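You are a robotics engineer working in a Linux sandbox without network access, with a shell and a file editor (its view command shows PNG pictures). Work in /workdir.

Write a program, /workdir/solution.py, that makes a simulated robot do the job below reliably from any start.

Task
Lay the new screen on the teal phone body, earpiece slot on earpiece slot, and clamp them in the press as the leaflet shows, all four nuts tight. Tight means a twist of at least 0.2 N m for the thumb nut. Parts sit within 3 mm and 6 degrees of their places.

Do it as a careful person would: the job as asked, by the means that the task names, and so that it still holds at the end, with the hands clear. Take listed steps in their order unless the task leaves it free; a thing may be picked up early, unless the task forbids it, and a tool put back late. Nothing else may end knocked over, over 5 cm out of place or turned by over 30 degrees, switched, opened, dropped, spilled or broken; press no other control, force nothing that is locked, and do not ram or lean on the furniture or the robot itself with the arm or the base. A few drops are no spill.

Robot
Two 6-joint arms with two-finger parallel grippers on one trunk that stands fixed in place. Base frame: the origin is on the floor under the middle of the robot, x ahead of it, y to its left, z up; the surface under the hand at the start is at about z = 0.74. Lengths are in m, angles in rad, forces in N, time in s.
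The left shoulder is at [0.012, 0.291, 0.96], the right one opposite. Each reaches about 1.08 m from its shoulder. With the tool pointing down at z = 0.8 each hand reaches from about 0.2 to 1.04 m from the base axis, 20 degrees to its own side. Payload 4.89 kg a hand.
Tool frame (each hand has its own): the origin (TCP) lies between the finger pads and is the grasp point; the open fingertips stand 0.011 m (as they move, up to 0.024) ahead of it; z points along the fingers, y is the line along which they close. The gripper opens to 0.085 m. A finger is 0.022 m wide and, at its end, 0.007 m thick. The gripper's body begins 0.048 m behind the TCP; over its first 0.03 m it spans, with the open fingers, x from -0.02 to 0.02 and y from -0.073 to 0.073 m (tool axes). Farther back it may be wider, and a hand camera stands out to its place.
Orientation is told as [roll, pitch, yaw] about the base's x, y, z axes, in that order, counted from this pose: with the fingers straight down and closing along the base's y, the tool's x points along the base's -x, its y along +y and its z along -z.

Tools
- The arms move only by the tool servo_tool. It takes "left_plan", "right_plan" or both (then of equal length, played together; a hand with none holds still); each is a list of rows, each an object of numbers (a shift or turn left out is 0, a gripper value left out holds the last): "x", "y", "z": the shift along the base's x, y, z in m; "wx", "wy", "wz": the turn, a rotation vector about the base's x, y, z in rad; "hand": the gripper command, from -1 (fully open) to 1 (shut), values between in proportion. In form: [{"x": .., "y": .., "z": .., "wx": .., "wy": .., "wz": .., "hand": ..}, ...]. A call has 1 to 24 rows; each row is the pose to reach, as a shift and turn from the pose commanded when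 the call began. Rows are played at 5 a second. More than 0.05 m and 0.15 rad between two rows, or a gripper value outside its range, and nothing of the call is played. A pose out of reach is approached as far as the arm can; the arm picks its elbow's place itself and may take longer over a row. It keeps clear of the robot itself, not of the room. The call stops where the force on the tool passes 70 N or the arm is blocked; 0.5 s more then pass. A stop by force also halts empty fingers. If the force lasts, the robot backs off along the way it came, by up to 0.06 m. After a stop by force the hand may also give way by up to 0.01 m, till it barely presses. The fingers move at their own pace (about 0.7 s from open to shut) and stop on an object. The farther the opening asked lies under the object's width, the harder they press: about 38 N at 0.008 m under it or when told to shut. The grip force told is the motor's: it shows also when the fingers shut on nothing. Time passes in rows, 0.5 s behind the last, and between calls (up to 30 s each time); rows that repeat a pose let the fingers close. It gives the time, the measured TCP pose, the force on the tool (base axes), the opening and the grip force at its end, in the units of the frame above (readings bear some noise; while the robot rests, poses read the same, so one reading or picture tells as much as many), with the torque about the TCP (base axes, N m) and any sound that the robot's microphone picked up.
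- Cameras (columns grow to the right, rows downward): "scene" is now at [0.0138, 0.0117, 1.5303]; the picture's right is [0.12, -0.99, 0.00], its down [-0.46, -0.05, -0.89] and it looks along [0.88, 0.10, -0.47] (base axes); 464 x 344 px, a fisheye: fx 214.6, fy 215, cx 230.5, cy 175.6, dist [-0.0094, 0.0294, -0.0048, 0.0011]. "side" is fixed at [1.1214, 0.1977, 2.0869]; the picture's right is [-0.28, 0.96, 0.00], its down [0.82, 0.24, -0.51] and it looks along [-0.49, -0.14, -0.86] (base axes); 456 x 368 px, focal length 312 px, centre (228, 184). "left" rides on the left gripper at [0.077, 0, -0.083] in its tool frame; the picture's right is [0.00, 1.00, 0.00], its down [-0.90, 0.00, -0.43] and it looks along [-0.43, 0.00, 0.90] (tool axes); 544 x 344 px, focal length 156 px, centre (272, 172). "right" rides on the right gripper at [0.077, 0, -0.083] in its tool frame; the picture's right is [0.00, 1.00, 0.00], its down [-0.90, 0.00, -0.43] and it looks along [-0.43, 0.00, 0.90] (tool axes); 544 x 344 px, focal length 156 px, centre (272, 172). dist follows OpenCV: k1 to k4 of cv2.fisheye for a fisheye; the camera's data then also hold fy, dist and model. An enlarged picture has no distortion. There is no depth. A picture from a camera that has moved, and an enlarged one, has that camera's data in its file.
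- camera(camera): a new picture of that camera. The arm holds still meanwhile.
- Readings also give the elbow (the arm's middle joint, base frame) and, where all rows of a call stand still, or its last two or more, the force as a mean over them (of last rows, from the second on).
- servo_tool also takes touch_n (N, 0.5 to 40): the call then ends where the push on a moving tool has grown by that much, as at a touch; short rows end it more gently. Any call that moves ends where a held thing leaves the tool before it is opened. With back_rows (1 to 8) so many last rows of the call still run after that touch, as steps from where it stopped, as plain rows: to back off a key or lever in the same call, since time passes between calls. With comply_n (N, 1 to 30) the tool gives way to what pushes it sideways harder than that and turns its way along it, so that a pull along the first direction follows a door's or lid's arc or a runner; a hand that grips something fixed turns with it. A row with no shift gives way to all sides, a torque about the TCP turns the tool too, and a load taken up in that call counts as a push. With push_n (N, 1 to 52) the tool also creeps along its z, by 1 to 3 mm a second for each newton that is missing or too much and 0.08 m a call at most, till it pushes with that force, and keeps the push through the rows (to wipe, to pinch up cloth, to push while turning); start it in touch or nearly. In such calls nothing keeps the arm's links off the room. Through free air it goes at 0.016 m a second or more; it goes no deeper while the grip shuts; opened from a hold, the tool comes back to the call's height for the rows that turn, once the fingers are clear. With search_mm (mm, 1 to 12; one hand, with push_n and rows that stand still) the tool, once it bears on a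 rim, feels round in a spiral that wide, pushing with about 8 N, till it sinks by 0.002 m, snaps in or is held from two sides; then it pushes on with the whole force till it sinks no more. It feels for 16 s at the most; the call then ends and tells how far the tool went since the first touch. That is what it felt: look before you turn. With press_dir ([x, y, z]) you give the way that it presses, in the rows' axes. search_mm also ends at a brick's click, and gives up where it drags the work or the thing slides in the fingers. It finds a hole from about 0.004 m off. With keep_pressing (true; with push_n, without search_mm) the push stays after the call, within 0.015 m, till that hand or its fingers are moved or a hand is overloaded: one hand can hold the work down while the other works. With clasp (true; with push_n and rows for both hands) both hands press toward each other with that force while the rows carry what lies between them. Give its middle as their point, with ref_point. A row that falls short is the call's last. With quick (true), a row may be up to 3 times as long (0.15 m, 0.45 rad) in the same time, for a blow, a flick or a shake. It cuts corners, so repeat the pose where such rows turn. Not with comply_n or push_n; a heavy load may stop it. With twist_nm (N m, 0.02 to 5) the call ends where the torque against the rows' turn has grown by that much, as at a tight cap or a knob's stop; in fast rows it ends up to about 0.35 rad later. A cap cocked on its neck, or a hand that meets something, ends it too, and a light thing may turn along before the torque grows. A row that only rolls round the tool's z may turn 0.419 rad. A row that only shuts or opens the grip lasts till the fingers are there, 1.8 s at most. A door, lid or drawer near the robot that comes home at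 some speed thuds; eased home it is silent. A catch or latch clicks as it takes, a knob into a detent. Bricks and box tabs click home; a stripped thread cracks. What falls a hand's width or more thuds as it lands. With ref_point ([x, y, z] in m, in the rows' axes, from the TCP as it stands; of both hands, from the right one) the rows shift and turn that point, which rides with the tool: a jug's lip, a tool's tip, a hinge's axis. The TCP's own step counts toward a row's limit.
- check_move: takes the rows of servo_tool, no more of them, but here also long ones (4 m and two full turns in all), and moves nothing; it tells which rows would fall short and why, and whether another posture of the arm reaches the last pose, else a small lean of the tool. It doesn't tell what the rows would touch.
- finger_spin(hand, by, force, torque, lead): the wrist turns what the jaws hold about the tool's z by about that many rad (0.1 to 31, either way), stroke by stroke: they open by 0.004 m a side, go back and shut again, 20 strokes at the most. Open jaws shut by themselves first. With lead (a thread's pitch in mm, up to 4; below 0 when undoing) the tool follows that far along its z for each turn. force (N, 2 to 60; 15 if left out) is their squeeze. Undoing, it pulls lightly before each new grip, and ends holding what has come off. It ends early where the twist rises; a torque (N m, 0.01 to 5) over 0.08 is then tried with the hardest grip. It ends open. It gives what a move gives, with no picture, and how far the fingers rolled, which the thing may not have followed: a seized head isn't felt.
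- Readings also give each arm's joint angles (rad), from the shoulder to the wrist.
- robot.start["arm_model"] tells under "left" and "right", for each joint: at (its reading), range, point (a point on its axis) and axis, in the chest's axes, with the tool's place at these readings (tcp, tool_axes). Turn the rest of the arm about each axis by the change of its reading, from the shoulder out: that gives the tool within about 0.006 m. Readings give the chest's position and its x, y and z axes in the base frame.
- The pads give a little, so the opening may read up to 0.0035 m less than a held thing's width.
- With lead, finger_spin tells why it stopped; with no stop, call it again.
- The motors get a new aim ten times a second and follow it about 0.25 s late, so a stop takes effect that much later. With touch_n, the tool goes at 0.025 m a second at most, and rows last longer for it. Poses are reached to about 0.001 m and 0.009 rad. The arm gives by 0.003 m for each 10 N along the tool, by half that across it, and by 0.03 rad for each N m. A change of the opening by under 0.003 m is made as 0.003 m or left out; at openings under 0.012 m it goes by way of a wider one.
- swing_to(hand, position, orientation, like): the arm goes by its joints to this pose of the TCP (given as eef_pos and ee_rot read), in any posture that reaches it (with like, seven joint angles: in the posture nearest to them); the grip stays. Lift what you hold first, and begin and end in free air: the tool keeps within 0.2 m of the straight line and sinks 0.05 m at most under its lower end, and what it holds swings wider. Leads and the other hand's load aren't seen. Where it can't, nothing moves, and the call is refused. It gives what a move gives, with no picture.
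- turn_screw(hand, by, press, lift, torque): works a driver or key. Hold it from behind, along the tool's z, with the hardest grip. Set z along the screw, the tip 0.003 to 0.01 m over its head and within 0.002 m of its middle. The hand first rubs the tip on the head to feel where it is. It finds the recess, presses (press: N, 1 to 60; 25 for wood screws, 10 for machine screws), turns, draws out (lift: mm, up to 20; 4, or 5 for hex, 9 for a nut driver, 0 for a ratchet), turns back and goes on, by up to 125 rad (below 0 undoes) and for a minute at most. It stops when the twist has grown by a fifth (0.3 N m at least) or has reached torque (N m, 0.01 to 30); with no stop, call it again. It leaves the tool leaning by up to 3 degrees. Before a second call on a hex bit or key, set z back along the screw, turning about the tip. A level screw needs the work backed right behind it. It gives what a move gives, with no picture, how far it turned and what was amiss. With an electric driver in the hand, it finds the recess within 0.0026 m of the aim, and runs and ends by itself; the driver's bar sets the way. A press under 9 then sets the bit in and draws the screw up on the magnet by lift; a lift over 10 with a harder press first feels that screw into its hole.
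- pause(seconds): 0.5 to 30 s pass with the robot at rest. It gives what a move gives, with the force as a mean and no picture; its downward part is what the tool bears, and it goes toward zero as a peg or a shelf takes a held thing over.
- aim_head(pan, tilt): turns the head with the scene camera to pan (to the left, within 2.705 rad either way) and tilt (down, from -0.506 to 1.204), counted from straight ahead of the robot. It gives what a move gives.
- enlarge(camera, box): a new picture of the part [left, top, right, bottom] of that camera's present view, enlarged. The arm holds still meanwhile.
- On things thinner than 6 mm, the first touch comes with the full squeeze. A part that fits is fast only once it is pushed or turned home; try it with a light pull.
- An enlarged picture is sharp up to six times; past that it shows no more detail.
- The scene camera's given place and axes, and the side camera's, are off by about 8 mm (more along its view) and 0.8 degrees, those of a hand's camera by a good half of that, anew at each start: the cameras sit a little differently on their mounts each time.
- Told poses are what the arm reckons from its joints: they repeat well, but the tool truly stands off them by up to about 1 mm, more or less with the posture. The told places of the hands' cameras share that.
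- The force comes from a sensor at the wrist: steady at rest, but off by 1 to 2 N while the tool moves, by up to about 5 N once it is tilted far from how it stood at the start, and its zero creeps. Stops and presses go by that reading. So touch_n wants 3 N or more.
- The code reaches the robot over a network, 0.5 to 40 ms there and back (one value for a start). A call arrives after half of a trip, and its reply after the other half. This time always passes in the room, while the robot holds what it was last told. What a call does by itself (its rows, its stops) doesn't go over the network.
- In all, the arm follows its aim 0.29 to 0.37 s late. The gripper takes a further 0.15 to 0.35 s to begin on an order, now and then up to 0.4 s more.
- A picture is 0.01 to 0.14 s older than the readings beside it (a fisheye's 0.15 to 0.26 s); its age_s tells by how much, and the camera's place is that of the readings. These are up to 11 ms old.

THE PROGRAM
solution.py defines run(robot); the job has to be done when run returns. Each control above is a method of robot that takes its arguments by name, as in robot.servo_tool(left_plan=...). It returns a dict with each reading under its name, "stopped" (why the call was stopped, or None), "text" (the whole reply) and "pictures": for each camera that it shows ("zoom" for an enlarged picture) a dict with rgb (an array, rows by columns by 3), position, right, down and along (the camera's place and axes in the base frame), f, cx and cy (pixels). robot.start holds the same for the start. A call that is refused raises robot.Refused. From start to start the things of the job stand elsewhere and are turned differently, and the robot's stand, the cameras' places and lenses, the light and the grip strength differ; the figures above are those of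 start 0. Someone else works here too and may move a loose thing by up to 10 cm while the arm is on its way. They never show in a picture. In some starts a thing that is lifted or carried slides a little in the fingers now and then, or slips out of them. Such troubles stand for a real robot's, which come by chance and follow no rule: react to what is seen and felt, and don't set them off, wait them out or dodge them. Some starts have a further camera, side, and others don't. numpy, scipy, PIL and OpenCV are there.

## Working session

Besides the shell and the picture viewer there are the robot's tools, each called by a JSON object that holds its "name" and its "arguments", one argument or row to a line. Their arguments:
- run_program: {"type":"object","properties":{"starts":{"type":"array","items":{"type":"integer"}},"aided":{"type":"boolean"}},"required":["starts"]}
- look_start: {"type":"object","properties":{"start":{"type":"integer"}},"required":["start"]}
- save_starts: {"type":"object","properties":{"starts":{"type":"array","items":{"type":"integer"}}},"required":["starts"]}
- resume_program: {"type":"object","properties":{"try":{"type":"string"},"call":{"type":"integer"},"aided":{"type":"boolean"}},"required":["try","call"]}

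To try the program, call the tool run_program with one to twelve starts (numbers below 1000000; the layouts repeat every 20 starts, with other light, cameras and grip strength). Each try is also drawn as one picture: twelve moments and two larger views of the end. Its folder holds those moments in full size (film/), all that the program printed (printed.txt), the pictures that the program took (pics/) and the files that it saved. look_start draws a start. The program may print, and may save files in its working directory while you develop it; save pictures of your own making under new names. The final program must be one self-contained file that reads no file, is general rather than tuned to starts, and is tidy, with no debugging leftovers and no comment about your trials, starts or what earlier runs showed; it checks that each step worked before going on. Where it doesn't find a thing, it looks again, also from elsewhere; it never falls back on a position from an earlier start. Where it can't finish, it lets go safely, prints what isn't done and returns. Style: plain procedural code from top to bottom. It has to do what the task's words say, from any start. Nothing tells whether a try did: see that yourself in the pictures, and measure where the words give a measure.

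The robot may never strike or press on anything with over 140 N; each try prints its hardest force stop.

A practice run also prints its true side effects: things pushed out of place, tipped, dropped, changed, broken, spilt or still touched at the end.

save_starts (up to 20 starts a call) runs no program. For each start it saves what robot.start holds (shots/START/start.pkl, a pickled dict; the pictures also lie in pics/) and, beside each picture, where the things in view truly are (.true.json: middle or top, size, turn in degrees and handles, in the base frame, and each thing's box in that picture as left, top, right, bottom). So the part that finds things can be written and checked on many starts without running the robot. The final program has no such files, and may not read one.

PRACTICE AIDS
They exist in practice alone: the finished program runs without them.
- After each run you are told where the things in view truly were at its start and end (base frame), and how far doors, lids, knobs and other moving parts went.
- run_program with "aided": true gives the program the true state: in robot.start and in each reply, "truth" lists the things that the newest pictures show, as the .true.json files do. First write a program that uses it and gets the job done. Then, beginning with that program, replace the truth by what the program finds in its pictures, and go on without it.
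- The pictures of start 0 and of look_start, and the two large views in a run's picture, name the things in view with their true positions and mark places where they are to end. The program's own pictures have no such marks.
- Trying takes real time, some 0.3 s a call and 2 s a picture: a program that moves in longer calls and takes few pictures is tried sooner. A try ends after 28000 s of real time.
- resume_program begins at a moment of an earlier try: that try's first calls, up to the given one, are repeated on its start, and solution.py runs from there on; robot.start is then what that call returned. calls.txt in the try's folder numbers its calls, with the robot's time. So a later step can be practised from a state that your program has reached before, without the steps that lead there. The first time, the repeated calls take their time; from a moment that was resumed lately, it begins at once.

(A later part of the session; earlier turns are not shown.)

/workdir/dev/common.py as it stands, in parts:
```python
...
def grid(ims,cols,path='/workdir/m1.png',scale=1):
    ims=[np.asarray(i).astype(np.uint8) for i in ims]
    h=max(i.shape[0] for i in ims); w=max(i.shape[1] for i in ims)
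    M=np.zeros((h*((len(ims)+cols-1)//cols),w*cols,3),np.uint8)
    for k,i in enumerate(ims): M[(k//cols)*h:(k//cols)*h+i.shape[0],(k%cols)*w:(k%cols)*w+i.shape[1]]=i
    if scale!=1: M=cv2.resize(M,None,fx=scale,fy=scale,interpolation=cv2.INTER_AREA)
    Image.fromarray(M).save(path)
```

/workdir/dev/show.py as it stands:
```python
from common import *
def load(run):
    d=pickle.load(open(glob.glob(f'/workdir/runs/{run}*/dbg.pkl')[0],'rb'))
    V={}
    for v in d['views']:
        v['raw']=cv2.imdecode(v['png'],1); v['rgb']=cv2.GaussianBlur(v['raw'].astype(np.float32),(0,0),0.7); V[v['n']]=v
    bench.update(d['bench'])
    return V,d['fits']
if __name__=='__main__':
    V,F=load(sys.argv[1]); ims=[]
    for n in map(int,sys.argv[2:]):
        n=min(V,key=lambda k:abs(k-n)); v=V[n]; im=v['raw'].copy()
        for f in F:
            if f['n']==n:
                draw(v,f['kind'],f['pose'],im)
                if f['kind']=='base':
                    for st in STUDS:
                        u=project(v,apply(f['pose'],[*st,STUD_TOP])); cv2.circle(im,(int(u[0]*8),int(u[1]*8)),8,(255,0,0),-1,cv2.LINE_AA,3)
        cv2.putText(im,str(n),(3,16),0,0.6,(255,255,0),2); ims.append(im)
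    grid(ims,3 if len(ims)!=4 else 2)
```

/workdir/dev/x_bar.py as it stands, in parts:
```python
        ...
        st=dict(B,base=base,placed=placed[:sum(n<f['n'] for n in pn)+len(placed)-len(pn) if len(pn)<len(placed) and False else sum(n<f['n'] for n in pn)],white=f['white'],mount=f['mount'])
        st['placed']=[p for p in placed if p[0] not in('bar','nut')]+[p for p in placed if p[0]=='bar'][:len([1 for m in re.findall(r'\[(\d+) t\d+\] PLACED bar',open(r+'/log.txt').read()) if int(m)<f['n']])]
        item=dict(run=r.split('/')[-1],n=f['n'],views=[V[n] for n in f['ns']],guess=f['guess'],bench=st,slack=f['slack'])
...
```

{"name": "run_program", "arguments": {
  "starts": [213,212,217,300,301,302,303,304,305,306,307,308]
}}

```text
start 213: the program ran to its end; ended at 1472 s after 579 calls; force stops 0; side effects: none; picture: runs/034_start213/film.png
truly, at the start (base frame, m): press base middle [0.628, -0.217, 0.766], turned -85.0 degrees; silicone bed middle [0.517, -0.006, 0.758], turned -91.0 degrees; bare phone body middle [0.607, -0.008, 0.76], turned -91.0 degrees; new screen middle [0.697, -0.01, 0.757], turned -91.0 degrees; soft pad middle [0.639, -0.394, 0.758], turned -93.0 degrees; pressure plate middle [0.729, -0.399, 0.759], turned -93.0 degrees; clamp bar middle [0.466, -0.434, 0.744], turned 6.0 degrees; clamp bar middle [0.556, -0.413, 0.744], turned -6.0 degrees; stop sleeve middle [0.734, -0.213, 0.751], turned 149.0 degrees; stop sleeve middle [0.523, -0.301, 0.751], turned 108.0 degrees; stop sleeve middle [0.438, -0.005, 0.751], turned 110.0 degrees; stop sleeve middle [0.742, -0.129, 0.751], turned -39.0 degrees; thumb nut middle [0.42, -0.112, 0.747], turned -9.0 degrees; thumb nut middle [0.571, -0.523, 0.747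], turned -161.0 degrees; thumb nut middle [0.473, -0.53, 0.747], turned 91.0 degrees; thumb nut middle [0.53, -0.241, 0.747], turned -64.0 degrees
truly, at the end (base frame, m): press base middle [0.627, -0.217, 0.766], turned -85.0 degrees; silicone bed middle [0.627, -0.217, 0.756], turned -85.0 degrees; bare phone body middle [0.627, -0.217, 0.762], turned -85.0 degrees; new screen middle [0.627, -0.217, 0.765], turned -85.0 degrees; soft pad middle [0.627, -0.217, 0.768], turned 95.0 degrees; pressure plate middle [0.627, -0.216, 0.773], turned 95.0 degrees; clamp bar middle [0.624, -0.178, 0.781], turned 95.0 degrees; clamp bar middle [0.63, -0.256, 0.781], turned 95.0 degrees; stop sleeve middle [0.674, -0.252, 0.765], turned 160.0 degrees; stop sleeve middle [0.58, -0.18, 0.765], turned 125.0 degrees; stop sleeve middle [0.667, -0.173, 0.765], turned 80.0 degrees; stop sleeve middle [0.587, -0.26, 0.765], turned -28.0 degrees; thumb nut middle [0.58, -0.181, 0.792], turned 30.0 degrees; thumb nut middle [0.587, -0.26, 0.792], turned 124.0 degrees; thumb nut middle [0.667, -0.173, 0.792], turned 142.0 degrees; thumb nut middle [0.674, -0.253, 0.792], turned -84.0 degrees
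Done: the screen is clamped and all four nuts are tight.

start 212: the program ran to its end; ended at 1440 s after 540 calls; force stops 0; side effects: none; picture: runs/034_start212/film.png
truly, at the start (base frame, m): press base middle [0.735, -0.228, 0.766], turned -89.0 degrees; silicone bed middle [0.572, -0.031, 0.758], turned -92.0 degrees; bare phone body middle [0.662, -0.034, 0.76], turned -92.0 degrees; new screen middle [0.752, -0.037, 0.757], turned -92.0 degrees; soft pad middle [0.745, -0.454, 0.758], turned -64.0 degrees; pressure plate middle [0.826, -0.414, 0.759], turned -64.0 degrees; clamp bar middle [0.537, -0.434, 0.744], turned 19.0 degrees; clamp bar middle [0.609, -0.425, 0.744], turned 3.0 degrees; stop sleeve middle [0.584, -0.166, 0.751], turned -92.0 degrees; stop sleeve middle [0.869, -0.214, 0.751], turned 141.0 degrees; stop sleeve middle [0.549, -0.142, 0.751], turned -177.0 degrees; stop sleeve middle [0.619, -0.161, 0.751], turned 94.0 degrees; thumb nut middle [0.553, -0.343, 0.747], turned -9.0 degrees; thumb nut middle [0.64, -0.308, 0.747], turned 9.0 degrees; thumb nut middle [0.636, -0.251, 0.747], turned 91.0 degrees; thumb nut middle [0.636, -0.535, 0.747], turned -6.0 degrees
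truly, at the end (base frame, m): press base middle [0.733, -0.229, 0.766], turned -89.0 degrees; silicone bed middle [0.733, -0.229, 0.756], turned -89.0 degrees; bare phone body middle [0.733, -0.228, 0.762], turned -89.0 degrees; new screen middle [0.733, -0.228, 0.765], turned -89.0 degrees; soft pad middle [0.733, -0.229, 0.768], turned 91.0 degrees; pressure plate middle [0.733, -0.228, 0.773], turned 91.0 degrees; clamp bar middle [0.732, -0.189, 0.781], turned 91.0 degrees; clamp bar middle [0.734, -0.269, 0.781], turned 90.0 degrees; stop sleeve middle [0.689, -0.268, 0.765], turned -85.0 degrees; stop sleeve middle [0.777, -0.188, 0.765], turned 163.0 degrees; stop sleeve middle [0.778, -0.267, 0.765], turned 105.0 degrees; thumb nut middle [0.689, -0.269, 0.792], turned -122.0 degrees; thumb nut middle [0.688, -0.189, 0.792], turned 85.0 degrees; thumb nut middle [0.777, -0.268, 0.792], turned 67.0 degrees; thumb nut middle [0.776, -0.188, 0.792], turned 12.0 degrees; long parts rest middle [0.662, -0.034, 0.748], turned -92.0 degrees
Done: the screen is clamped and all four nuts are tight.

start 217: the program ran to its end; ended at 1395 s after 515 calls; force stops 0; side effects: none; picture: runs/034_start217/film.png
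truly, at the start (base frame, m): press base middle [0.655, -0.18, 0.766], turned -90.0 degrees; silicone bed middle [0.522, 0.036, 0.758], turned -91.0 degrees; bare phone body middle [0.612, 0.034, 0.76], turned -91.0 degrees; new screen middle [0.702, 0.033, 0.757], turned -91.0 degrees; soft pad middle [0.61, -0.375, 0.758], turned -90.0 degrees; pressure plate middle [0.7, -0.375, 0.759], turned -90.0 degrees; clamp bar middle [0.442, -0.343, 0.744], turned 176.0 degrees; clamp bar middle [0.525, -0.346, 0.744], turned 5.0 degrees; stop sleeve middle [0.567, -0.145, 0.751], turned -80.0 degrees; stop sleeve middle [0.765, -0.362, 0.751], turned -111.0 degrees; stop sleeve middle [0.446, -0.254, 0.751], turned -149.0 degrees; stop sleeve middle [0.78, -0.205, 0.751], turned -124.0 degrees; thumb nut middle [0.554, -0.08, 0.747], turned -57.0 degrees; thumb nut middle [0.439, 0.047, 0.747], turned 146.0 degrees; thumb nut middle [0.782, -0.091, 0.747], turned -134.0 degrees; thumb nut middle [0.475, -0.182, 0.747], turned 1.0 degrees
truly, at the end (base frame, m): press base middle [0.654, -0.179, 0.766], turned -91.0 degrees; silicone bed middle [0.654, -0.179, 0.756], turned -91.0 degrees; bare phone body middle [0.654, -0.179, 0.762], turned -91.0 degrees; new screen middle [0.654, -0.179, 0.766], turned -91.0 degrees; soft pad middle [0.654, -0.179, 0.769], turned 90.0 degrees; pressure plate middle [0.653, -0.179, 0.774], turned 90.0 degrees; clamp bar middle [0.654, -0.139, 0.781], turned -90.0 degrees; clamp bar middle [0.654, -0.22, 0.781], turned 89.0 degrees; stop sleeve middle [0.698, -0.219, 0.765], turned -117.0 degrees; stop sleeve middle [0.609, -0.218, 0.765], turned -115.0 degrees; stop sleeve middle [0.698, -0.14, 0.765], turned -158.0 degrees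; stop sleeve middle [0.61, -0.139, 0.765], turned -117.0 degrees; thumb nut middle [0.697, -0.22, 0.792], turned -124.0 degrees; thumb nut middle [0.698, -0.14, 0.792], turned 107.0 degrees; thumb nut middle [0.61, -0.139, 0.792], turned -67.0 degrees; thumb nut middle [0.609, -0.219, 0.792], turned -163.0 degrees
Done: the screen is clamped and all four nuts are tight.

start 300: the program ran to its end; ended at 1444 s after 537 calls; force stops 0; side effects: none; picture: runs/034_start300/film.png
truly, at the start (base frame, m): press base middle [0.85, -0.183, 0.766], turned -82.0 degrees; silicone bed middle [0.74, 0.017, 0.758], turned -86.0 degrees; bare phone body middle [0.83, 0.024, 0.76], turned -86.0 degrees; new screen middle [0.92, 0.031, 0.757], turned -86.0 degrees; soft pad middle [0.81, -0.379, 0.758], turned -93.0 degrees; pressure plate middle [0.9, -0.385, 0.759], turned -93.0 degrees; clamp bar middle [0.656, -0.36, 0.744], turned 170.0 degrees; clamp bar middle [0.717, -0.416, 0.744], turned 7.0 degrees; stop sleeve middle [0.713, -0.121, 0.751], turned -172.0 degrees; stop sleeve middle [0.656, -0.13, 0.751], turned -125.0 degrees; stop sleeve middle [0.679, -0.252, 0.751], turned 78.0 degrees; stop sleeve middle [0.959, -0.087, 0.751], turned -86.0 degrees; thumb nut middle [0.653, -0.032, 0.747], turned -108.0 degrees; thumb nut middle [0.998, -0.219, 0.747], turned 161.0 degrees; thumb nut middle [0.699, -0.168, 0.747], turned -17.0 degrees; thumb nut middle [0.736, -0.244, 0.747], turned -5.0 degrees
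truly, at the end (base frame, m): press base middle [0.848, -0.183, 0.766], turned -82.0 degrees; silicone bed middle [0.848, -0.183, 0.756], turned 98.0 degrees; bare phone body middle [0.848, -0.183, 0.762], turned -82.0 degrees; new screen middle [0.848, -0.183, 0.765], turned -82.0 degrees; soft pad middle [0.848, -0.182, 0.768], turned -81.0 degrees; pressure plate middle [0.849, -0.183, 0.773], turned -82.0 degrees; clamp bar middle [0.855, -0.222, 0.781], turned 98.0 degrees; clamp bar middle [0.843, -0.143, 0.781], turned -82.0 degrees; stop sleeve middle [0.898, -0.216, 0.765], turned -157.0 degrees; stop sleeve middle [0.81, -0.228, 0.765], turned -109.0 degrees; stop sleeve middle [0.8, -0.15, 0.765], turned 72.0 degrees; stop sleeve middle [0.887, -0.137, 0.765], turned -105.0 degrees; thumb nut middle [0.886, -0.137, 0.792], turned -153.0 degrees; thumb nut middle [0.811, -0.229, 0.792], turned 38.0 degrees; thumb nut middle [0.799, -0.15, 0.792], turned 54.0 degrees; thumb nut middle [0.898, -0.216, 0.792], turned -22.0 degrees
Done: the screen is clamped and all four nuts are tight.

start 301: the program ran to its end; ended at 1445 s after 543 calls; force stops 0; side effects: none; picture: runs/034_start301/film.png
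truly, at the start (base frame, m): press base middle [0.724, -0.182, 0.766], turned -97.0 degrees; silicone bed middle [0.66, 0.008, 0.758], turned -93.0 degrees; bare phone body middle [0.75, 0.004, 0.76], turned -93.0 degrees; new screen middle [0.84, -0.001, 0.757], turned -93.0 degrees; soft pad middle [0.759, -0.409, 0.758], turned -93.0 degrees; pressure plate middle [0.849, -0.414, 0.759], turned -93.0 degrees; clamp bar middle [0.679, -0.463, 0.744], turned -3.0 degrees; clamp bar middle [0.557, -0.367, 0.744], turned 13.0 degrees; stop sleeve middle [0.576, 0.017, 0.751], turned 122.0 degrees; stop sleeve middle [0.616, -0.387, 0.751], turned 171.0 degrees; stop sleeve middle [0.625, -0.109, 0.751], turned -7.0 degrees; stop sleeve middle [0.852, -0.281, 0.751], turned -28.0 degrees; thumb nut middle [0.583, -0.091, 0.747], turned -2.0 degrees; thumb nut middle [0.661, -0.32, 0.747], turned -177.0 degrees; thumb nut middle [0.604, -0.151, 0.747], turned 74.0 degrees; thumb nut middle [0.592, -0.265, 0.747], turned -4.0 degrees
truly, at the end (base frame, m): press base middle [0.722, -0.181, 0.766], turned -96.0 degrees; silicone bed middle [0.723, -0.181, 0.756], turned -96.0 degrees; bare phone body middle [0.723, -0.181, 0.762], turned -96.0 degrees; new screen middle [0.722, -0.181, 0.765], turned -96.0 degrees; soft pad middle [0.723, -0.182, 0.768], turned -96.0 degrees; pressure plate middle [0.723, -0.181, 0.773], turned -96.0 degrees; clamp bar middle [0.726, -0.141, 0.781], turned 84.0 degrees; clamp bar middle [0.717, -0.221, 0.781], turned 83.0 degrees; stop sleeve middle [0.771, -0.147, 0.765], turned 85.0 degrees; stop sleeve middle [0.674, -0.216, 0.765], turned 160.0 degrees; stop sleeve middle [0.762, -0.226, 0.765], turned -37.0 degrees; stop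 sleeve middle [0.683, -0.137, 0.765], turned 158.0 degrees; thumb nut middle [0.771, -0.146, 0.792], turned -44.0 degrees; thumb nut middle [0.683, -0.136, 0.792], turned -142.0 degrees; thumb nut middle [0.762, -0.226, 0.792], turned 45.0 degrees; thumb nut middle [0.674, -0.216, 0.792], turned -125.0 degrees
Done: the screen is clamped and all four nuts are tight.

start 302: the program ran to its end; ended at 1420 s after 509 calls; force stops 0; side effects: none; picture: runs/034_start302/film.png
truly, at the start (base frame, m): press base middle [0.661, -0.184, 0.766], turned -89.0 degrees; silicone bed middle [0.562, 0.029, 0.758], turned -92.0 degrees; bare phone body middle [0.652, 0.026, 0.76], turned -92.0 degrees; new screen middle [0.742, 0.024, 0.757], turned -92.0 degrees; soft pad middle [0.648, -0.404, 0.758], turned -90.0 degrees; pressure plate middle [0.738, -0.404, 0.759], turned -90.0 degrees; clamp bar middle [0.57, -0.408, 0.744], turned 0.0 degrees; clamp bar middle [0.49, -0.411, 0.744], turned -2.0 degrees; stop sleeve middle [0.567, -0.324, 0.751], turned -179.0 degrees; stop sleeve middle [0.493, -0.002, 0.751], turned -34.0 degrees; stop sleeve middle [0.475, -0.316, 0.751], turned 122.0 degrees; stop sleeve middle [0.445, 0.012, 0.751], turned 171.0 degrees; thumb nut middle [0.763, -0.175, 0.747], turned -85.0 degrees; thumb nut middle [0.556, -0.241, 0.747], turned -7.0 degrees; thumb nut middle [0.438, -0.224, 0.747], turned 45.0 degrees; thumb nut middle [0.531, -0.17, 0.747], turned -99.0 degrees
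truly, at the end (base frame, m): press base middle [0.66, -0.184, 0.766], turned -89.0 degrees; silicone bed middle [0.66, -0.185, 0.756], turned -89.0 degrees; bare phone body middle [0.66, -0.184, 0.762], turned -89.0 degrees; new screen middle [0.66, -0.185, 0.765], turned -89.0 degrees; soft pad middle [0.66, -0.184, 0.768], turned 91.0 degrees; pressure plate middle [0.66, -0.184, 0.773], turned 91.0 degrees; clamp bar middle [0.66, -0.224, 0.781], turned 91.0 degrees; clamp bar middle [0.658, -0.144, 0.781], turned 91.0 degrees; stop sleeve middle [0.705, -0.224, 0.765], turned -154.0 degrees; stop sleeve middle [0.617, -0.225, 0.765], turned -26.0 degrees; stop sleeve middle [0.615, -0.145, 0.765], turned 113.0 degrees; stop sleeve middle [0.703, -0.143, 0.765], turned 148.0 degrees; thumb nut middle [0.705, -0.223, 0.792], turned -122.0 degrees; thumb nut middle [0.615, -0.145, 0.792], turned -85.0 degrees; thumb nut middle [0.703, -0.143, 0.792], turned 17.0 degrees; thumb nut middle [0.617, -0.225, 0.792], turned 117.0 degrees
Done: the screen is clamped and all four nuts are tight.

start 303: the program ran to its end; ended at 1411 s after 519 calls; force stops 0; side effects: none; picture: runs/034_start303/film.png
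truly, at the start (base frame, m): press base middle [0.803, -0.284, 0.766], turned 177.0 degrees; silicone bed middle [0.615, -0.077, 0.758], turned -92.0 degrees; bare phone body middle [0.705, -0.08, 0.76], turned -92.0 degrees; new screen middle [0.795, -0.082, 0.757], turned -92.0 degrees; soft pad middle [0.71, -0.475, 0.758], turned -90.0 degrees; pressure plate middle [0.8, -0.475, 0.759], turned -90.0 degrees; clamp bar middle [0.615, -0.637, 0.744], turned -80.0 degrees; clamp bar middle [0.625, -0.503, 0.744], turned 166.0 degrees; stop sleeve middle [0.876, -0.104, 0.751], turned 146.0 degrees; stop sleeve middle [0.639, -0.357, 0.751], turned -5.0 degrees; stop sleeve middle [0.884, -0.448, 0.751], turned 0.0 degrees; stop sleeve middle [0.641, -0.195, 0.751], turned -57.0 degrees; thumb nut middle [0.627, -0.307, 0.747], turned -104.0 degrees; thumb nut middle [0.541, -0.216, 0.747], turned 27.0 degrees; thumb nut middle [0.562, -0.341, 0.747], turned -71.0 degrees; thumb nut middle [0.539, -0.058, 0.747], turned -51.0 degrees
truly, at the end (base frame, m): press base middle [0.801, -0.283, 0.766], turned 177.0 degrees; silicone bed middle [0.801, -0.283, 0.756], turned 176.0 degrees; bare phone body middle [0.801, -0.284, 0.762], turned 176.0 degrees; new screen middle [0.801, -0.284, 0.765], turned 176.0 degrees; soft pad middle [0.801, -0.284, 0.768], turned -3.0 degrees; pressure plate middle [0.802, -0.283, 0.773], turned -4.0 degrees; clamp bar middle [0.841, -0.286, 0.781], turned -3.0 degrees; clamp bar middle [0.762, -0.282, 0.781], turned -3.0 degrees; stop sleeve middle [0.838, -0.33, 0.765], turned 61.0 degrees; stop sleeve middle [0.759, -0.325, 0.765], turned -107.0 degrees; stop sleeve middle [0.844, -0.242, 0.765], turned 86.0 degrees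; stop sleeve middle [0.764, -0.237, 0.765], turned 19.0 degrees; thumb nut middle [0.759, -0.325, 0.792], turned 164.0 degrees; thumb nut middle [0.764, -0.237, 0.792], turned 54.0 degrees; thumb nut middle [0.844, -0.242, 0.792], turned -95.0 degrees; thumb nut middle [0.838, -0.33, 0.792], turned -108.0 degrees
Done: the screen is clamped and all four nuts are tight.

start 304: the program ran to its end; ended at 1432 s after 534 calls; force stops 0; side effects: none; picture: runs/034_start304/film.png
truly, at the start (base frame, m): press base middle [0.89, -0.294, 0.766], turned -101.0 degrees; silicone bed middle [0.762, -0.054, 0.758], turned -100.0 degrees; bare phone body middle [0.85, -0.07, 0.76], turned -100.0 degrees; new screen middle [0.939, -0.086, 0.757], turned -100.0 degrees; soft pad middle [0.835, -0.486, 0.758], turned -118.0 degrees; pressure plate middle [0.914, -0.529, 0.759], turned -118.0 degrees; clamp bar middle [0.68, -0.467, 0.744], turned -6.0 degrees; clamp bar middle [0.637, -0.455, 0.744], turned 2.0 degrees; stop sleeve middle [0.728, -0.392, 0.751], turned 14.0 degrees; stop sleeve middle [0.749, -0.309, 0.751], turned -90.0 degrees; stop sleeve middle [0.692, -0.21, 0.751], turned -150.0 degrees; stop sleeve middle [0.731, -0.431, 0.751], turned -13.0 degrees; thumb nut middle [0.769, -0.254, 0.747], turned 76.0 degrees; thumb nut middle [0.665, -0.106, 0.747], turned 55.0 degrees; thumb nut middle [0.672, -0.287, 0.747], turned 80.0 degrees; thumb nut middle [0.682, -0.6, 0.747], turned -64.0 degrees
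truly, at the end (base frame, m): press base middle [0.889, -0.293, 0.766], turned -102.0 degrees; silicone bed middle [0.889, -0.294, 0.756], turned -102.0 degrees; bare phone body middle [0.889, -0.294, 0.762], turned -102.0 degrees; new screen middle [0.889, -0.294, 0.765], turned -102.0 degrees; soft pad middle [0.889, -0.294, 0.768], turned -102.0 degrees; pressure plate middle [0.889, -0.294, 0.773], turned -102.0 degrees; clamp bar middle [0.881, -0.332, 0.781], turned 78.0 degrees; clamp bar middle [0.897, -0.254, 0.781], turned 78.0 degrees; stop sleeve middle [0.855, -0.245, 0.765], turned 7.0 degrees; stop sleeve middle [0.924, -0.341, 0.765], turned -102.0 degrees; stop sleeve middle [0.941, -0.263, 0.765], turned -176.0 degrees; stop sleeve middle [0.838, -0.323, 0.765], turned -36.0 degrees; thumb nut middle [0.924, -0.342, 0.792], turned 32.0 degrees; thumb nut middle [0.838, -0.323, 0.792], turned -102.0 degrees; thumb nut middle [0.855, -0.245, 0.792], turned 135.0 degrees; thumb nut middle [0.941, -0.263, 0.792], turned -148.0 degrees
Done: the screen is clamped and all four nuts are tight.

start 305: the program ran to its end; ended at 1431 s after 526 calls; force stops 0; side effects: none; picture: runs/034_start305/film.png
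truly, at the start (base frame, m): press base middle [0.711, -0.278, 0.766], turned -97.0 degrees; silicone bed middle [0.563, -0.091, 0.758], turned -87.0 degrees; bare phone body middle [0.652, -0.087, 0.76], turned -87.0 degrees; new screen middle [0.742, -0.082, 0.757], turned -87.0 degrees; soft pad middle [0.677, -0.484, 0.758], turned -97.0 degrees; pressure plate middle [0.767, -0.496, 0.759], turned -97.0 degrees; clamp bar middle [0.525, -0.444, 0.744], turned 53.0 degrees; clamp bar middle [0.544, -0.6, 0.744], turned 44.0 degrees; stop sleeve middle [0.513, -0.345, 0.751], turned -122.0 degrees; stop sleeve middle [0.477, -0.163, 0.751], turned 69.0 degrees; stop sleeve middle [0.618, -0.197, 0.751], turned -79.0 degrees; thumb nut middle [0.844, -0.158, 0.747], turned -45.0 degrees; thumb nut middle [0.497, -0.282, 0.747], turned 39.0 degrees; thumb nut middle [0.593, -0.291, 0.747], turned 119.0 degrees; thumb nut middle [0.485, -0.034, 0.747], turned -102.0 degrees; slim plug middle [0.558, 0.058, 0.743], turned 90.0 degrees
truly, at the end (base frame, m): press base middle [0.709, -0.278, 0.766], turned -97.0 degrees; silicone bed middle [0.709, -0.278, 0.756], turned -97.0 degrees; bare phone body middle [0.709, -0.278, 0.762], turned -97.0 degrees; new screen middle [0.709, -0.278, 0.765], turned -97.0 degrees; soft pad middle [0.71, -0.278, 0.768], turned 83.0 degrees; pressure plate middle [0.71, -0.278, 0.773], turned 83.0 degrees; clamp bar middle [0.704, -0.317, 0.781], turned 83.0 degrees; clamp bar middle [0.715, -0.239, 0.781], turned 83.0 degrees; stop sleeve middle [0.661, -0.312, 0.765], turned -115.0 degrees; stop sleeve middle [0.758, -0.244, 0.765], turned 27.0 degrees; stop sleeve middle [0.748, -0.323, 0.765], turned -80.0 degrees;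 thumb nut middle [0.671, -0.233, 0.792], turned -134.0 degrees; thumb nut middle [0.661, -0.312, 0.792], turned -81.0 degrees; thumb nut middle [0.748, -0.323, 0.792], turned 80.0 degrees; thumb nut middle [0.758, -0.244, 0.792], turned -127.0 degrees; screen press leaflet middle [0.994, -0.277, 0.873], turned -86.0 degrees
Done: the screen is clamped and all four nuts are tight.

start 306: the program ran to its end; ended at 1511 s after 567 calls; force stops 0; side effects: none; picture: runs/034_start306/film.png
truly, at the start (base frame, m): press base middle [0.627, -0.181, 0.766], turned -97.0 degrees; silicone bed middle [0.52, 0.015, 0.758], turned -90.0 degrees; bare phone body middle [0.61, 0.015, 0.76], turned -90.0 degrees; new screen middle [0.7, 0.015, 0.757], turned -90.0 degrees; soft pad middle [0.62, -0.399, 0.758], turned -72.0 degrees; pressure plate middle [0.705, -0.371, 0.759], turned -72.0 degrees; clamp bar middle [0.465, -0.398, 0.744], turned -20.0 degrees; clamp bar middle [0.525, -0.343, 0.744], turned -2.0 degrees; stop sleeve middle [0.477, -0.295, 0.751], turned 53.0 degrees; stop sleeve middle [0.53, -0.158, 0.751], turned -51.0 degrees; stop sleeve middle [0.767, 0.012, 0.751], turned 22.0 degrees; stop sleeve middle [0.527, -0.223, 0.751], turned 119.0 degrees; thumb nut middle [0.487, -0.159, 0.747], turned 112.0 degrees; thumb nut middle [0.728, -0.206, 0.747], turned 102.0 degrees; thumb nut middle [0.434, -0.094, 0.747], turned 78.0 degrees; thumb nut middle [0.445, 0.051, 0.747], turned -162.0 degrees
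truly, at the end (base frame, m): press base middle [0.625, -0.182, 0.766], turned -97.0 degrees; silicone bed middle [0.625, -0.182, 0.756], turned -97.0 degrees; bare phone body middle [0.625, -0.181, 0.762], turned -97.0 degrees; new screen middle [0.624, -0.181, 0.765], turned -97.0 degrees; soft pad middle [0.625, -0.182, 0.768], turned 83.0 degrees; pressure plate middle [0.625, -0.182, 0.773], turned 83.0 degrees; clamp bar middle [0.631, -0.142, 0.781], turned -97.0 degrees; clamp bar middle [0.62, -0.221, 0.781], turned -97.0 degrees; stop sleeve middle [0.586, -0.137, 0.765], turned -126.0 degrees; stop sleeve middle [0.664, -0.227, 0.765], turned -64.0 degrees; stop sleeve middle [0.674, -0.148, 0.765], turned 18.0 degrees; stop sleeve middle [0.576, -0.216, 0.765], turned 102.0 degrees; thumb nut middle [0.586, -0.137, 0.792], turned 142.0 degrees; thumb nut middle [0.664, -0.227, 0.792], turned 74.0 degrees; thumb nut middle [0.576, -0.216, 0.792], turned -124.0 degrees; thumb nut middle [0.674, -0.148, 0.792], turned 168.0 degrees
Done: the screen is clamped and all four nuts are tight.

start 307: the program ran to its end; ended at 1540 s after 553 calls; force stops 0; side effects: none; picture: runs/034_start307/film.png
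truly, at the start (base frame, m): press base middle [0.752, -0.169, 0.766], turned -89.0 degrees; silicone bed middle [0.645, 0.028, 0.758], turned -95.0 degrees; bare phone body middle [0.735, 0.02, 0.76], turned -95.0 degrees; new screen middle [0.824, 0.013, 0.757], turned -95.0 degrees; soft pad middle [0.712, -0.38, 0.758], turned -90.0 degrees; pressure plate middle [0.802, -0.38, 0.759], turned -90.0 degrees; clamp bar middle [0.568, -0.419, 0.744], turned 11.0 degrees; clamp bar middle [0.644, -0.44, 0.744], turned -177.0 degrees; stop sleeve middle [0.658, -0.277, 0.751], turned -76.0 degrees; stop sleeve middle [0.589, -0.305, 0.751], turned 46.0 degrees; stop sleeve middle [0.87, -0.399, 0.751], turned 129.0 degrees; thumb nut middle [0.565, 0.043, 0.747], turned -38.0 degrees; thumb nut middle [0.552, -0.062, 0.747], turned -10.0 degrees; thumb nut middle [0.531, -0.31, 0.747], turned 156.0 degrees; thumb nut middle [0.573, -0.204, 0.747], turned -19.0 degrees; short parts rest middle [0.757, -0.38, 0.748], turned -90.0 degrees
truly, at the end (base frame, m): press base middle [0.75, -0.168, 0.766], turned -88.0 degrees; silicone bed middle [0.75, -0.169, 0.756], turned -88.0 degrees; bare phone body middle [0.75, -0.169, 0.762], turned -88.0 degrees; new screen middle [0.75, -0.169, 0.765], turned -88.0 degrees; soft pad middle [0.75, -0.169, 0.768], turned 92.0 degrees; pressure plate middle [0.75, -0.169, 0.773], turned 92.0 degrees; clamp bar middle [0.748, -0.128, 0.781], turned -88.0 degrees; clamp bar middle [0.751, -0.209, 0.781], turned -88.0 degrees; stop sleeve middle [0.705, -0.129, 0.765], turned -47.0 degrees; stop sleeve middle [0.796, -0.207, 0.765], turned -160.0 degrees; stop sleeve middle [0.708, -0.209, 0.765], turned 54.0 degrees; stop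 sleeve middle [0.793, -0.128, 0.765], turned 129.0 degrees; thumb nut middle [0.793, -0.127, 0.792], turned -92.0 degrees; thumb nut middle [0.705, -0.13, 0.792], turned -60.0 degrees; thumb nut middle [0.707, -0.21, 0.792], turned 29.0 degrees; thumb nut middle [0.795, -0.207, 0.792], turned -42.0 degrees
Done: the screen is clamped and all four nuts are tight.

start 308: the program ran to its end; ended at 1644 s after 628 calls; force stops 0; side effects: none; picture: runs/034_start308/film.png
truly, at the start (base frame, m): press base middle [0.73, -0.164, 0.766], turned -97.0 degrees; silicone bed middle [0.57, 0.015, 0.758], turned -90.0 degrees; bare phone body middle [0.66, 0.015, 0.76], turned -90.0 degrees; new screen middle [0.75, 0.015, 0.757], turned -90.0 degrees; soft pad middle [0.659, -0.387, 0.758], turned -91.0 degrees; pressure plate middle [0.749, -0.388, 0.759], turned -91.0 degrees; clamp bar middle [0.556, -0.492, 0.744], turned -40.0 degrees; clamp bar middle [0.83, -0.36, 0.744], turned -3.0 degrees; stop sleeve middle [0.695, 0.136, 0.751], turned -3.0 degrees; stop sleeve middle [0.597, -0.262, 0.751], turned -96.0 degrees; stop sleeve middle [0.594, -0.148, 0.751], turned -98.0 degrees; thumb nut middle [0.571, -0.197, 0.747], turned -106.0 degrees; thumb nut middle [0.517, -0.3, 0.747], turned 97.0 degrees; thumb nut middle [0.613, -0.094, 0.747], turned -158.0 degrees; thumb nut middle [0.495, 0.012, 0.747], turned 123.0 degrees; slim plug middle [0.558, 0.158, 0.743], turned 90.0 degrees
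truly, at the end (base frame, m): press base middle [0.729, -0.164, 0.766], turned -98.0 degrees; silicone bed middle [0.729, -0.164, 0.756], turned -97.0 degrees; bare phone body middle [0.729, -0.164, 0.762], turned -98.0 degrees; new screen middle [0.73, -0.164, 0.766], turned -97.0 degrees; soft pad middle [0.728, -0.164, 0.769], turned 82.0 degrees; pressure plate middle [0.728, -0.163, 0.774], turned 82.0 degrees; clamp bar middle [0.733, -0.125, 0.781], turned -97.0 degrees; clamp bar middle [0.723, -0.203, 0.781], turned 83.0 degrees; stop sleeve middle [0.778, -0.13, 0.765], turned -32.0 degrees; stop sleeve middle [0.68, -0.197, 0.765], turned -108.0 degrees; stop sleeve middle [0.767, -0.209, 0.765], turned -111.0 degrees; thumb nut middle [0.69, -0.118, 0.792], turned -51.0 degrees; thumb nut middle [0.68, -0.198, 0.792], turned -74.0 degrees; thumb nut middle [0.767, -0.209, 0.792], turned 142.0 degrees; thumb nut middle [0.778, -0.13, 0.792], turned 51.0 degrees; screen press leaflet middle [0.995, -0.21, 0.873], turned -101.0 degrees
Done: the screen is clamped and all four nuts are tight.
```

```bash
cd /workdir; cat > dev/sum.sh <<'E'
#!/bin/bash
for r in /workdir/runs/$1_*; do echo "== ${r##*/}"; grep -E "False|missed|blocked|left the|SOUND|push|NO ROOM|not as located" $r/log.txt | sed 's/stopped in row [0-9]* (right hand)://; s/; the commanded.*one//' | cut -c1-130 | head -${2:-12}
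python3 - $r/log.txt <<'P'
import sys,re,collections
t=open(sys.argv[1]).read()
print('   twists',[max(map(float,m.split())) for m in re.findall(r'tighten \[.*?\] \[(.*?)\]',t,re.S)],'puts',dict(collections.Counter(re.findall(r'\] put (\w+)',t))),'searches',len(re.findall(r'\] search ',t)))
P
done
E
chmod +x dev/sum.sh; dev/sum.sh 034; ls runs/034_start308/film; python3 - <<'P'
from PIL import Image
import glob
ims=[]
for s in (212,305,308):
    im=Image.open(f'runs/034_start{s}/film.png'); print(im.size)
P
```

```text
== 034_start212
[459 t1160] missed nut | w 0.0179 g 0.0
[465 t1168] locate nut False 0.0 [0. 0. 0.] [ 635.8 -534.7  740.4]  | w 0.0851 g 0.2
   twists [0.32, 0.34, 0.34, 0.38] puts {'bed': 1, 'body': 1, 'screen': 1, 'pad': 1, 'plate': 1, 'sleeve': 4, 'bar': 2, 'nut': 4} searches 2
== 034_start213
[143 t225] STOP servo_tool  the held thing left the tool [0.6348, -0.2281, 0.8337] | w 0.0515 g 0.1
   twists [0.3, 0.36, 0.37, 0.32] puts {'bed': 1, 'body': 1, 'screen': 1, 'pad': 1, 'plate': 1, 'sleeve': 4, 'bar': 3, 'nut': 4} searches 4
== 034_start217
   twists [0.36, 0.33, 0.31, 0.32] puts {'bed': 1, 'body': 1, 'screen': 1, 'pad': 1, 'plate': 1, 'sleeve': 4, 'bar': 2, 'nut': 4} searches 2
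== 034_start300
   twists [0.36, 0.32, 0.36, 0.33] puts {'bed': 1, 'body': 1, 'screen': 1, 'pad': 1, 'plate': 1, 'sleeve': 4, 'bar': 2, 'nut': 4} searches 2
== 034_start301
[230 t330] missed sleeve | w 0.0081 g 0.1
[236 t336] locate sleeve False 0.0 [0. 0. 0.] [575.1  17.2 740.3]  | w 0.0845 g 0.0
   twists [0.38, 0.38, 0.33, 0.34] puts {'bed': 1, 'body': 1, 'screen': 1, 'pad': 1, 'plate': 1, 'sleeve': 4, 'bar': 2, 'nut': 4} searches 2
== 034_start302
   twists [0.32, 0.33, 0.32, 0.33] puts {'bed': 1, 'body': 1, 'screen': 1, 'pad': 1, 'plate': 1, 'sleeve': 4, 'bar': 2, 'nut': 4} searches 3
== 034_start303
[272 t404] push [ -0. -32. -80.] [-0.0153  0.0887] | w 0.0853 g 0.0
   twists [0.34, 0.43, 0.32, 0.32] puts {'bed': 1, 'body': 1, 'screen': 1, 'pad': 1, 'plate': 1, 'sleeve': 4, 'bar': 2, 'nut': 4} searches 1
== 034_start304
   twists [0.36, 0.38, 0.37, 0.37] puts {'bed': 1, 'body': 1, 'screen': 1, 'pad': 1, 'plate': 1, 'sleeve': 4, 'bar': 2, 'nut': 4} searches 0
== 034_start305
   twists [0.34, 0.32, 0.34, 0.37] puts {'bed': 1, 'body': 1, 'screen': 1, 'pad': 1, 'plate': 1, 'sleeve': 4, 'bar': 2, 'nut': 4} searches 2
== 034_start306
[217 t339] missed sleeve | w 0.0076 g 0.1
[223 t346] locate sleeve False 0.0 [0. 0. 0.] [ 526.9 -222.9  740.4]  | w 0.0847 g 0.2
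   twists [0.32, 0.33, 0.35, 0.33] puts {'bed': 1, 'body': 1, 'screen': 1, 'pad': 2, 'plate': 1, 'sleeve': 4, 'bar': 2, 'nut': 4} searches 1
== 034_start307
[208 t323] missed sleeve | w 0.0073 g 0.1
[214 t329] locate sleeve False 0.0 [0. 0. 0.] [ 589.4 -304.8  740.3]  | w 0.0848 g 0.0
   twists [0.34, 0.36, 0.36, 0.39] puts {'bed': 1, 'body': 1, 'screen': 1, 'pad': 1, 'plate': 1, 'sleeve': 4, 'bar': 2, 'nut': 4} searches 4
== 034_start308
[65 t116] STOP servo_tool  the held thing left the tool [0.6602, 0.015, 0.8404] | w 0.0483 g 0.1
[146 t246] STOP servo_tool  the held thing left the tool [0.7378, -0.2525, 0.8361] | w 0.0483 g 0.0
[152 t251] push [-0.  8. -7.] [-0.0199  0.0023] | w 0.0845 g 0.1
[161 t268] push [ 0. -8. -3.] [ 0.02  -0.001] | w 0.0848 g 0.0
[170 t283] push [ 0.  0. 84.] [-0.0597  0.0062] | w 0.0848 g 0.1
[199 t348] STOP servo_tool  the held thing left the tool [0.6837, -0.1119, 0.8358] | w 0.0493 g 0.2
[570 t1396] STOP servo_tool  the held thing left the tool [0.4953, 0.0122, 0.8398] | w 0.0176 g 0.0
   twists [0.31, 0.34, 0.35, 0.35] puts {'bed': 1, 'body': 1, 'screen': 1, 'pad': 1, 'plate': 1, 'sleeve': 4, 'bar': 2, 'nut': 4} searches 1
00_0s.png
01_39s.png
02_100s.png
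03_145s.png
04_225s.png
05_313s.png
06_488s.png
07_674s.png
08_903s.png
09_1096s.png
10_1384s.png
11_1644s.png
(1280, 1000)
(1280, 1000)
(1280, 1000)
```

View /workdir/runs/034_start308/film.png

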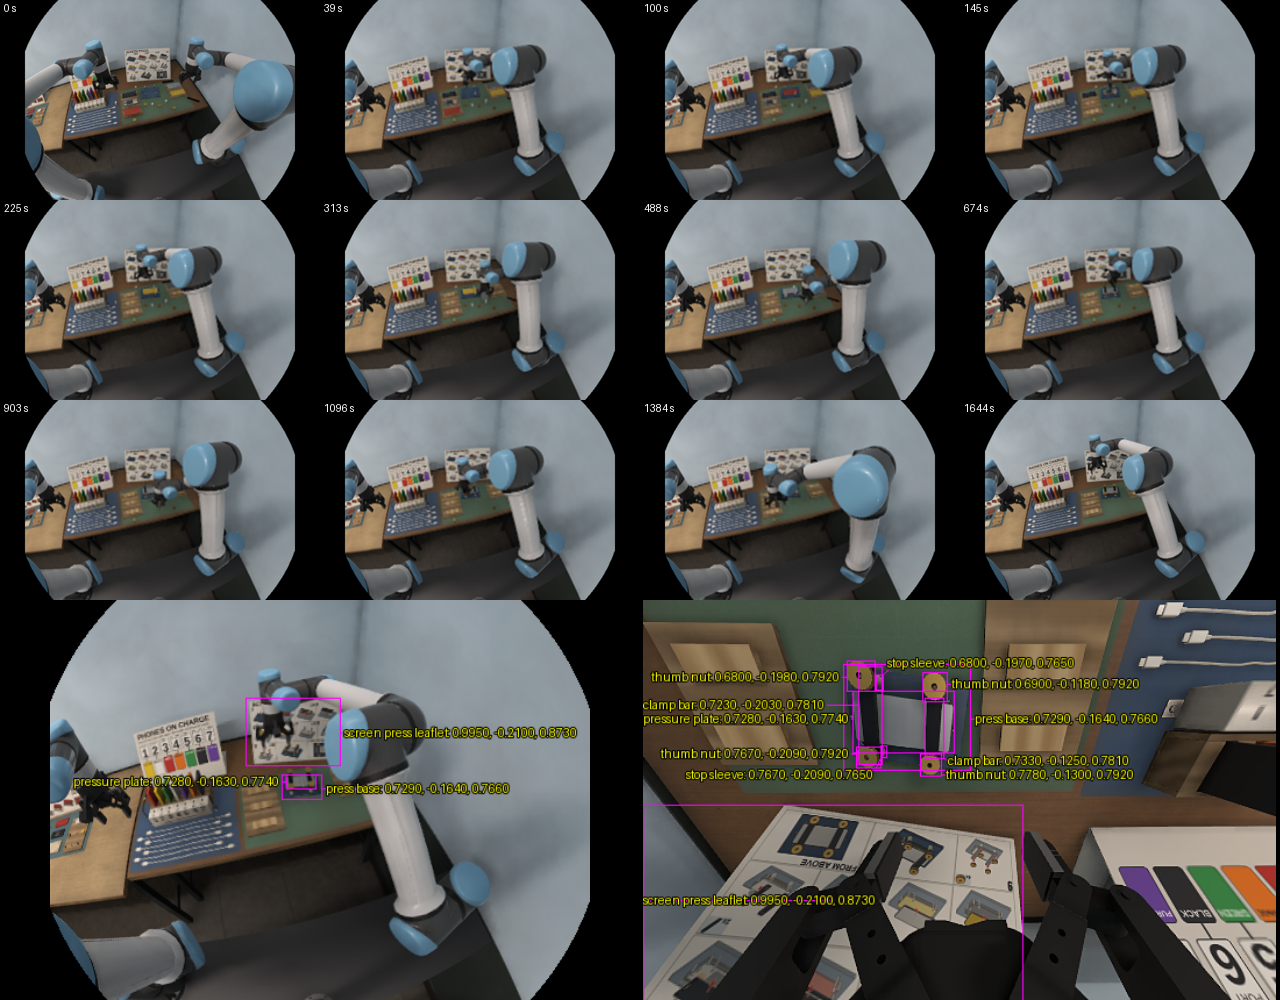

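```bash
cd /workdir/dev; python3 - <<'P'
from show import *
import re
ims=[]
for s in (212,305,308):
    V,F=load(f'034_start{s}'); t=open(f'/workdir/runs/034_start{s}/log.txt').read()
    for n in (int(re.findall(r'\[(\d+) t\d+\] PLACED plate',t)[-1]),int(re.findall(r'\[(\d+) t\d+\] PLACED bar',t)[-1])):
        im=V[n]['raw'].copy(); cv2.putText(im,f'{s} {n}',(3,16),0,0.6,(255,255,0),2); ims.append(im)
grid(ims[0::2]+ims[1::2],3)
P
cd ..; awk -F'[][ ]' '$2>=140 && $2<=225' runs/034_start308/log.txt | grep -v "\] fit \|follow_base" | cut -c1-150
```

```text
[140 t230] locate plate True 0.85 [-2.  2. 89.] [ 749.7 -387.4  756. ]  | w 0.0848 g 0.0
[140 t230] plan plate [  0.   0. -91.] [ 0.7301 -0.1644  0.7708] [ 0.  0. 83.] 0 | w 0.0848 g 0.0
[145 t242] lifted plate | w 0.0589 g 21.2
[146 t246] STOP servo_tool stopped in row 16 (right hand): the held thing left the tool; the commanded pose is now the measured one [0.7378, -0.2525, 
[152 t251] locate plate True 0.9375 [-14.   1. 173.] [ 748.7 -268.7  748.3]  | w 0.0845 g 0.1
[152 t251] push [-0.  8. -7.] [-0.0199  0.0023] | w 0.0845 g 0.1
[161 t268] locate plate True 0.9917 [-13.   0. 177.] [ 731.5 -273.3  748.5]  | w 0.0848 g 0.0
[161 t268] push [ 0. -8. -3.] [ 0.02  -0.001] | w 0.0848 g 0.0
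[170 t283] locate plate True 0.9792 [ -0.   0. 174.] [ 735.2 -276.7  740.9]  | w 0.0848 g 0.1
[170 t283] push [ 0.  0. 84.] [-0.0597  0.0062] | w 0.0848 g 0.1
[179 t305] locate plate True 0.9042 [  0.   0. 174.] [ 680.6 -270.9  740.3]  | w 0.0851 g 0.2
[179 t305] plan plate [-0.  8. -6.] [0.5712 0.0156 0.7565] [ 0.  8. 90.] 0 | w 0.0851 g 0.2
[185 t317] lifted plate | w 0.0576 g 16.4
[193 t334] locate plate True 0.9667 [  1.   0. -90.] [571.2  15.3 757.2]  | w 0.0848 g 0.0
[193 t334] plan plate [ 0.  0. 90.] [ 0.7301 -0.1644  0.7708] [ 0.  0. 83.] 0 | w 0.0848 g 0.0
[198 t346] lifted plate | w 0.0592 g 21.4
[199 t348] STOP servo_tool stopped in row 5 (right hand): the held thing left the tool; the commanded pose is now the measured one [0.6837, -0.1119, 0
[206 t355] locate plate True 0.8375 [-0. -2. 94.] [631.  -67.3 756.1]  | w 0.0851 g 0.0
[206 t355] plan plate [-0. -2. 94.] [0.5712 0.0156 0.7565] [ 0.  0. 90.] 0 | w 0.0851 g 0.0
[211 t373] lifted plate | w 0.0589 g 20.9
[219 t388] locate plate True 0.925 [-1. -0. 90.] [570.7  15.7 756.7]  | w 0.0845 g 0.0
[219 t388] plan plate [ 0.  0. 90.] [ 0.7303 -0.1645  0.7708] [ 0.  0. 83.] 0 | w 0.0845 g 0.0
[224 t400] lifted plate | w 0.0589 g 21.2
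```

View /workdir/m1.png

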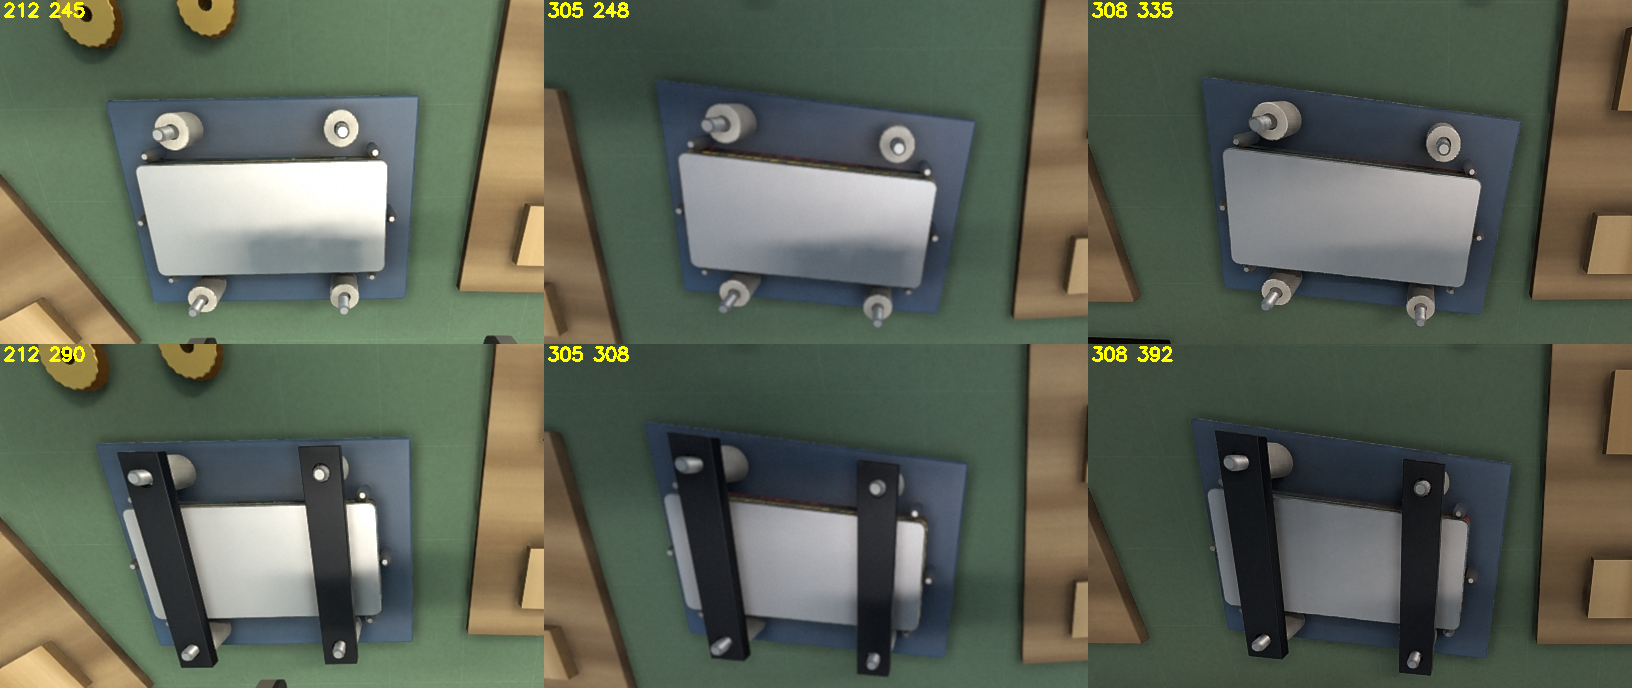

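```bash
cd /workdir; rm -rf src_v5; cp -r src src_v5; sed -n 143,148p runs/034_start308/calls.txt | cut -c1-300; grep -c "" runs/034_start308/calls.txt
```

```text
143 240.4 s servo_tool
144 240.4 s enlarge
145 242.0 s servo_tool
146 245.7 s servo_tool
147 246.8 s servo_tool
148 247.7 s servo_tool
628
```

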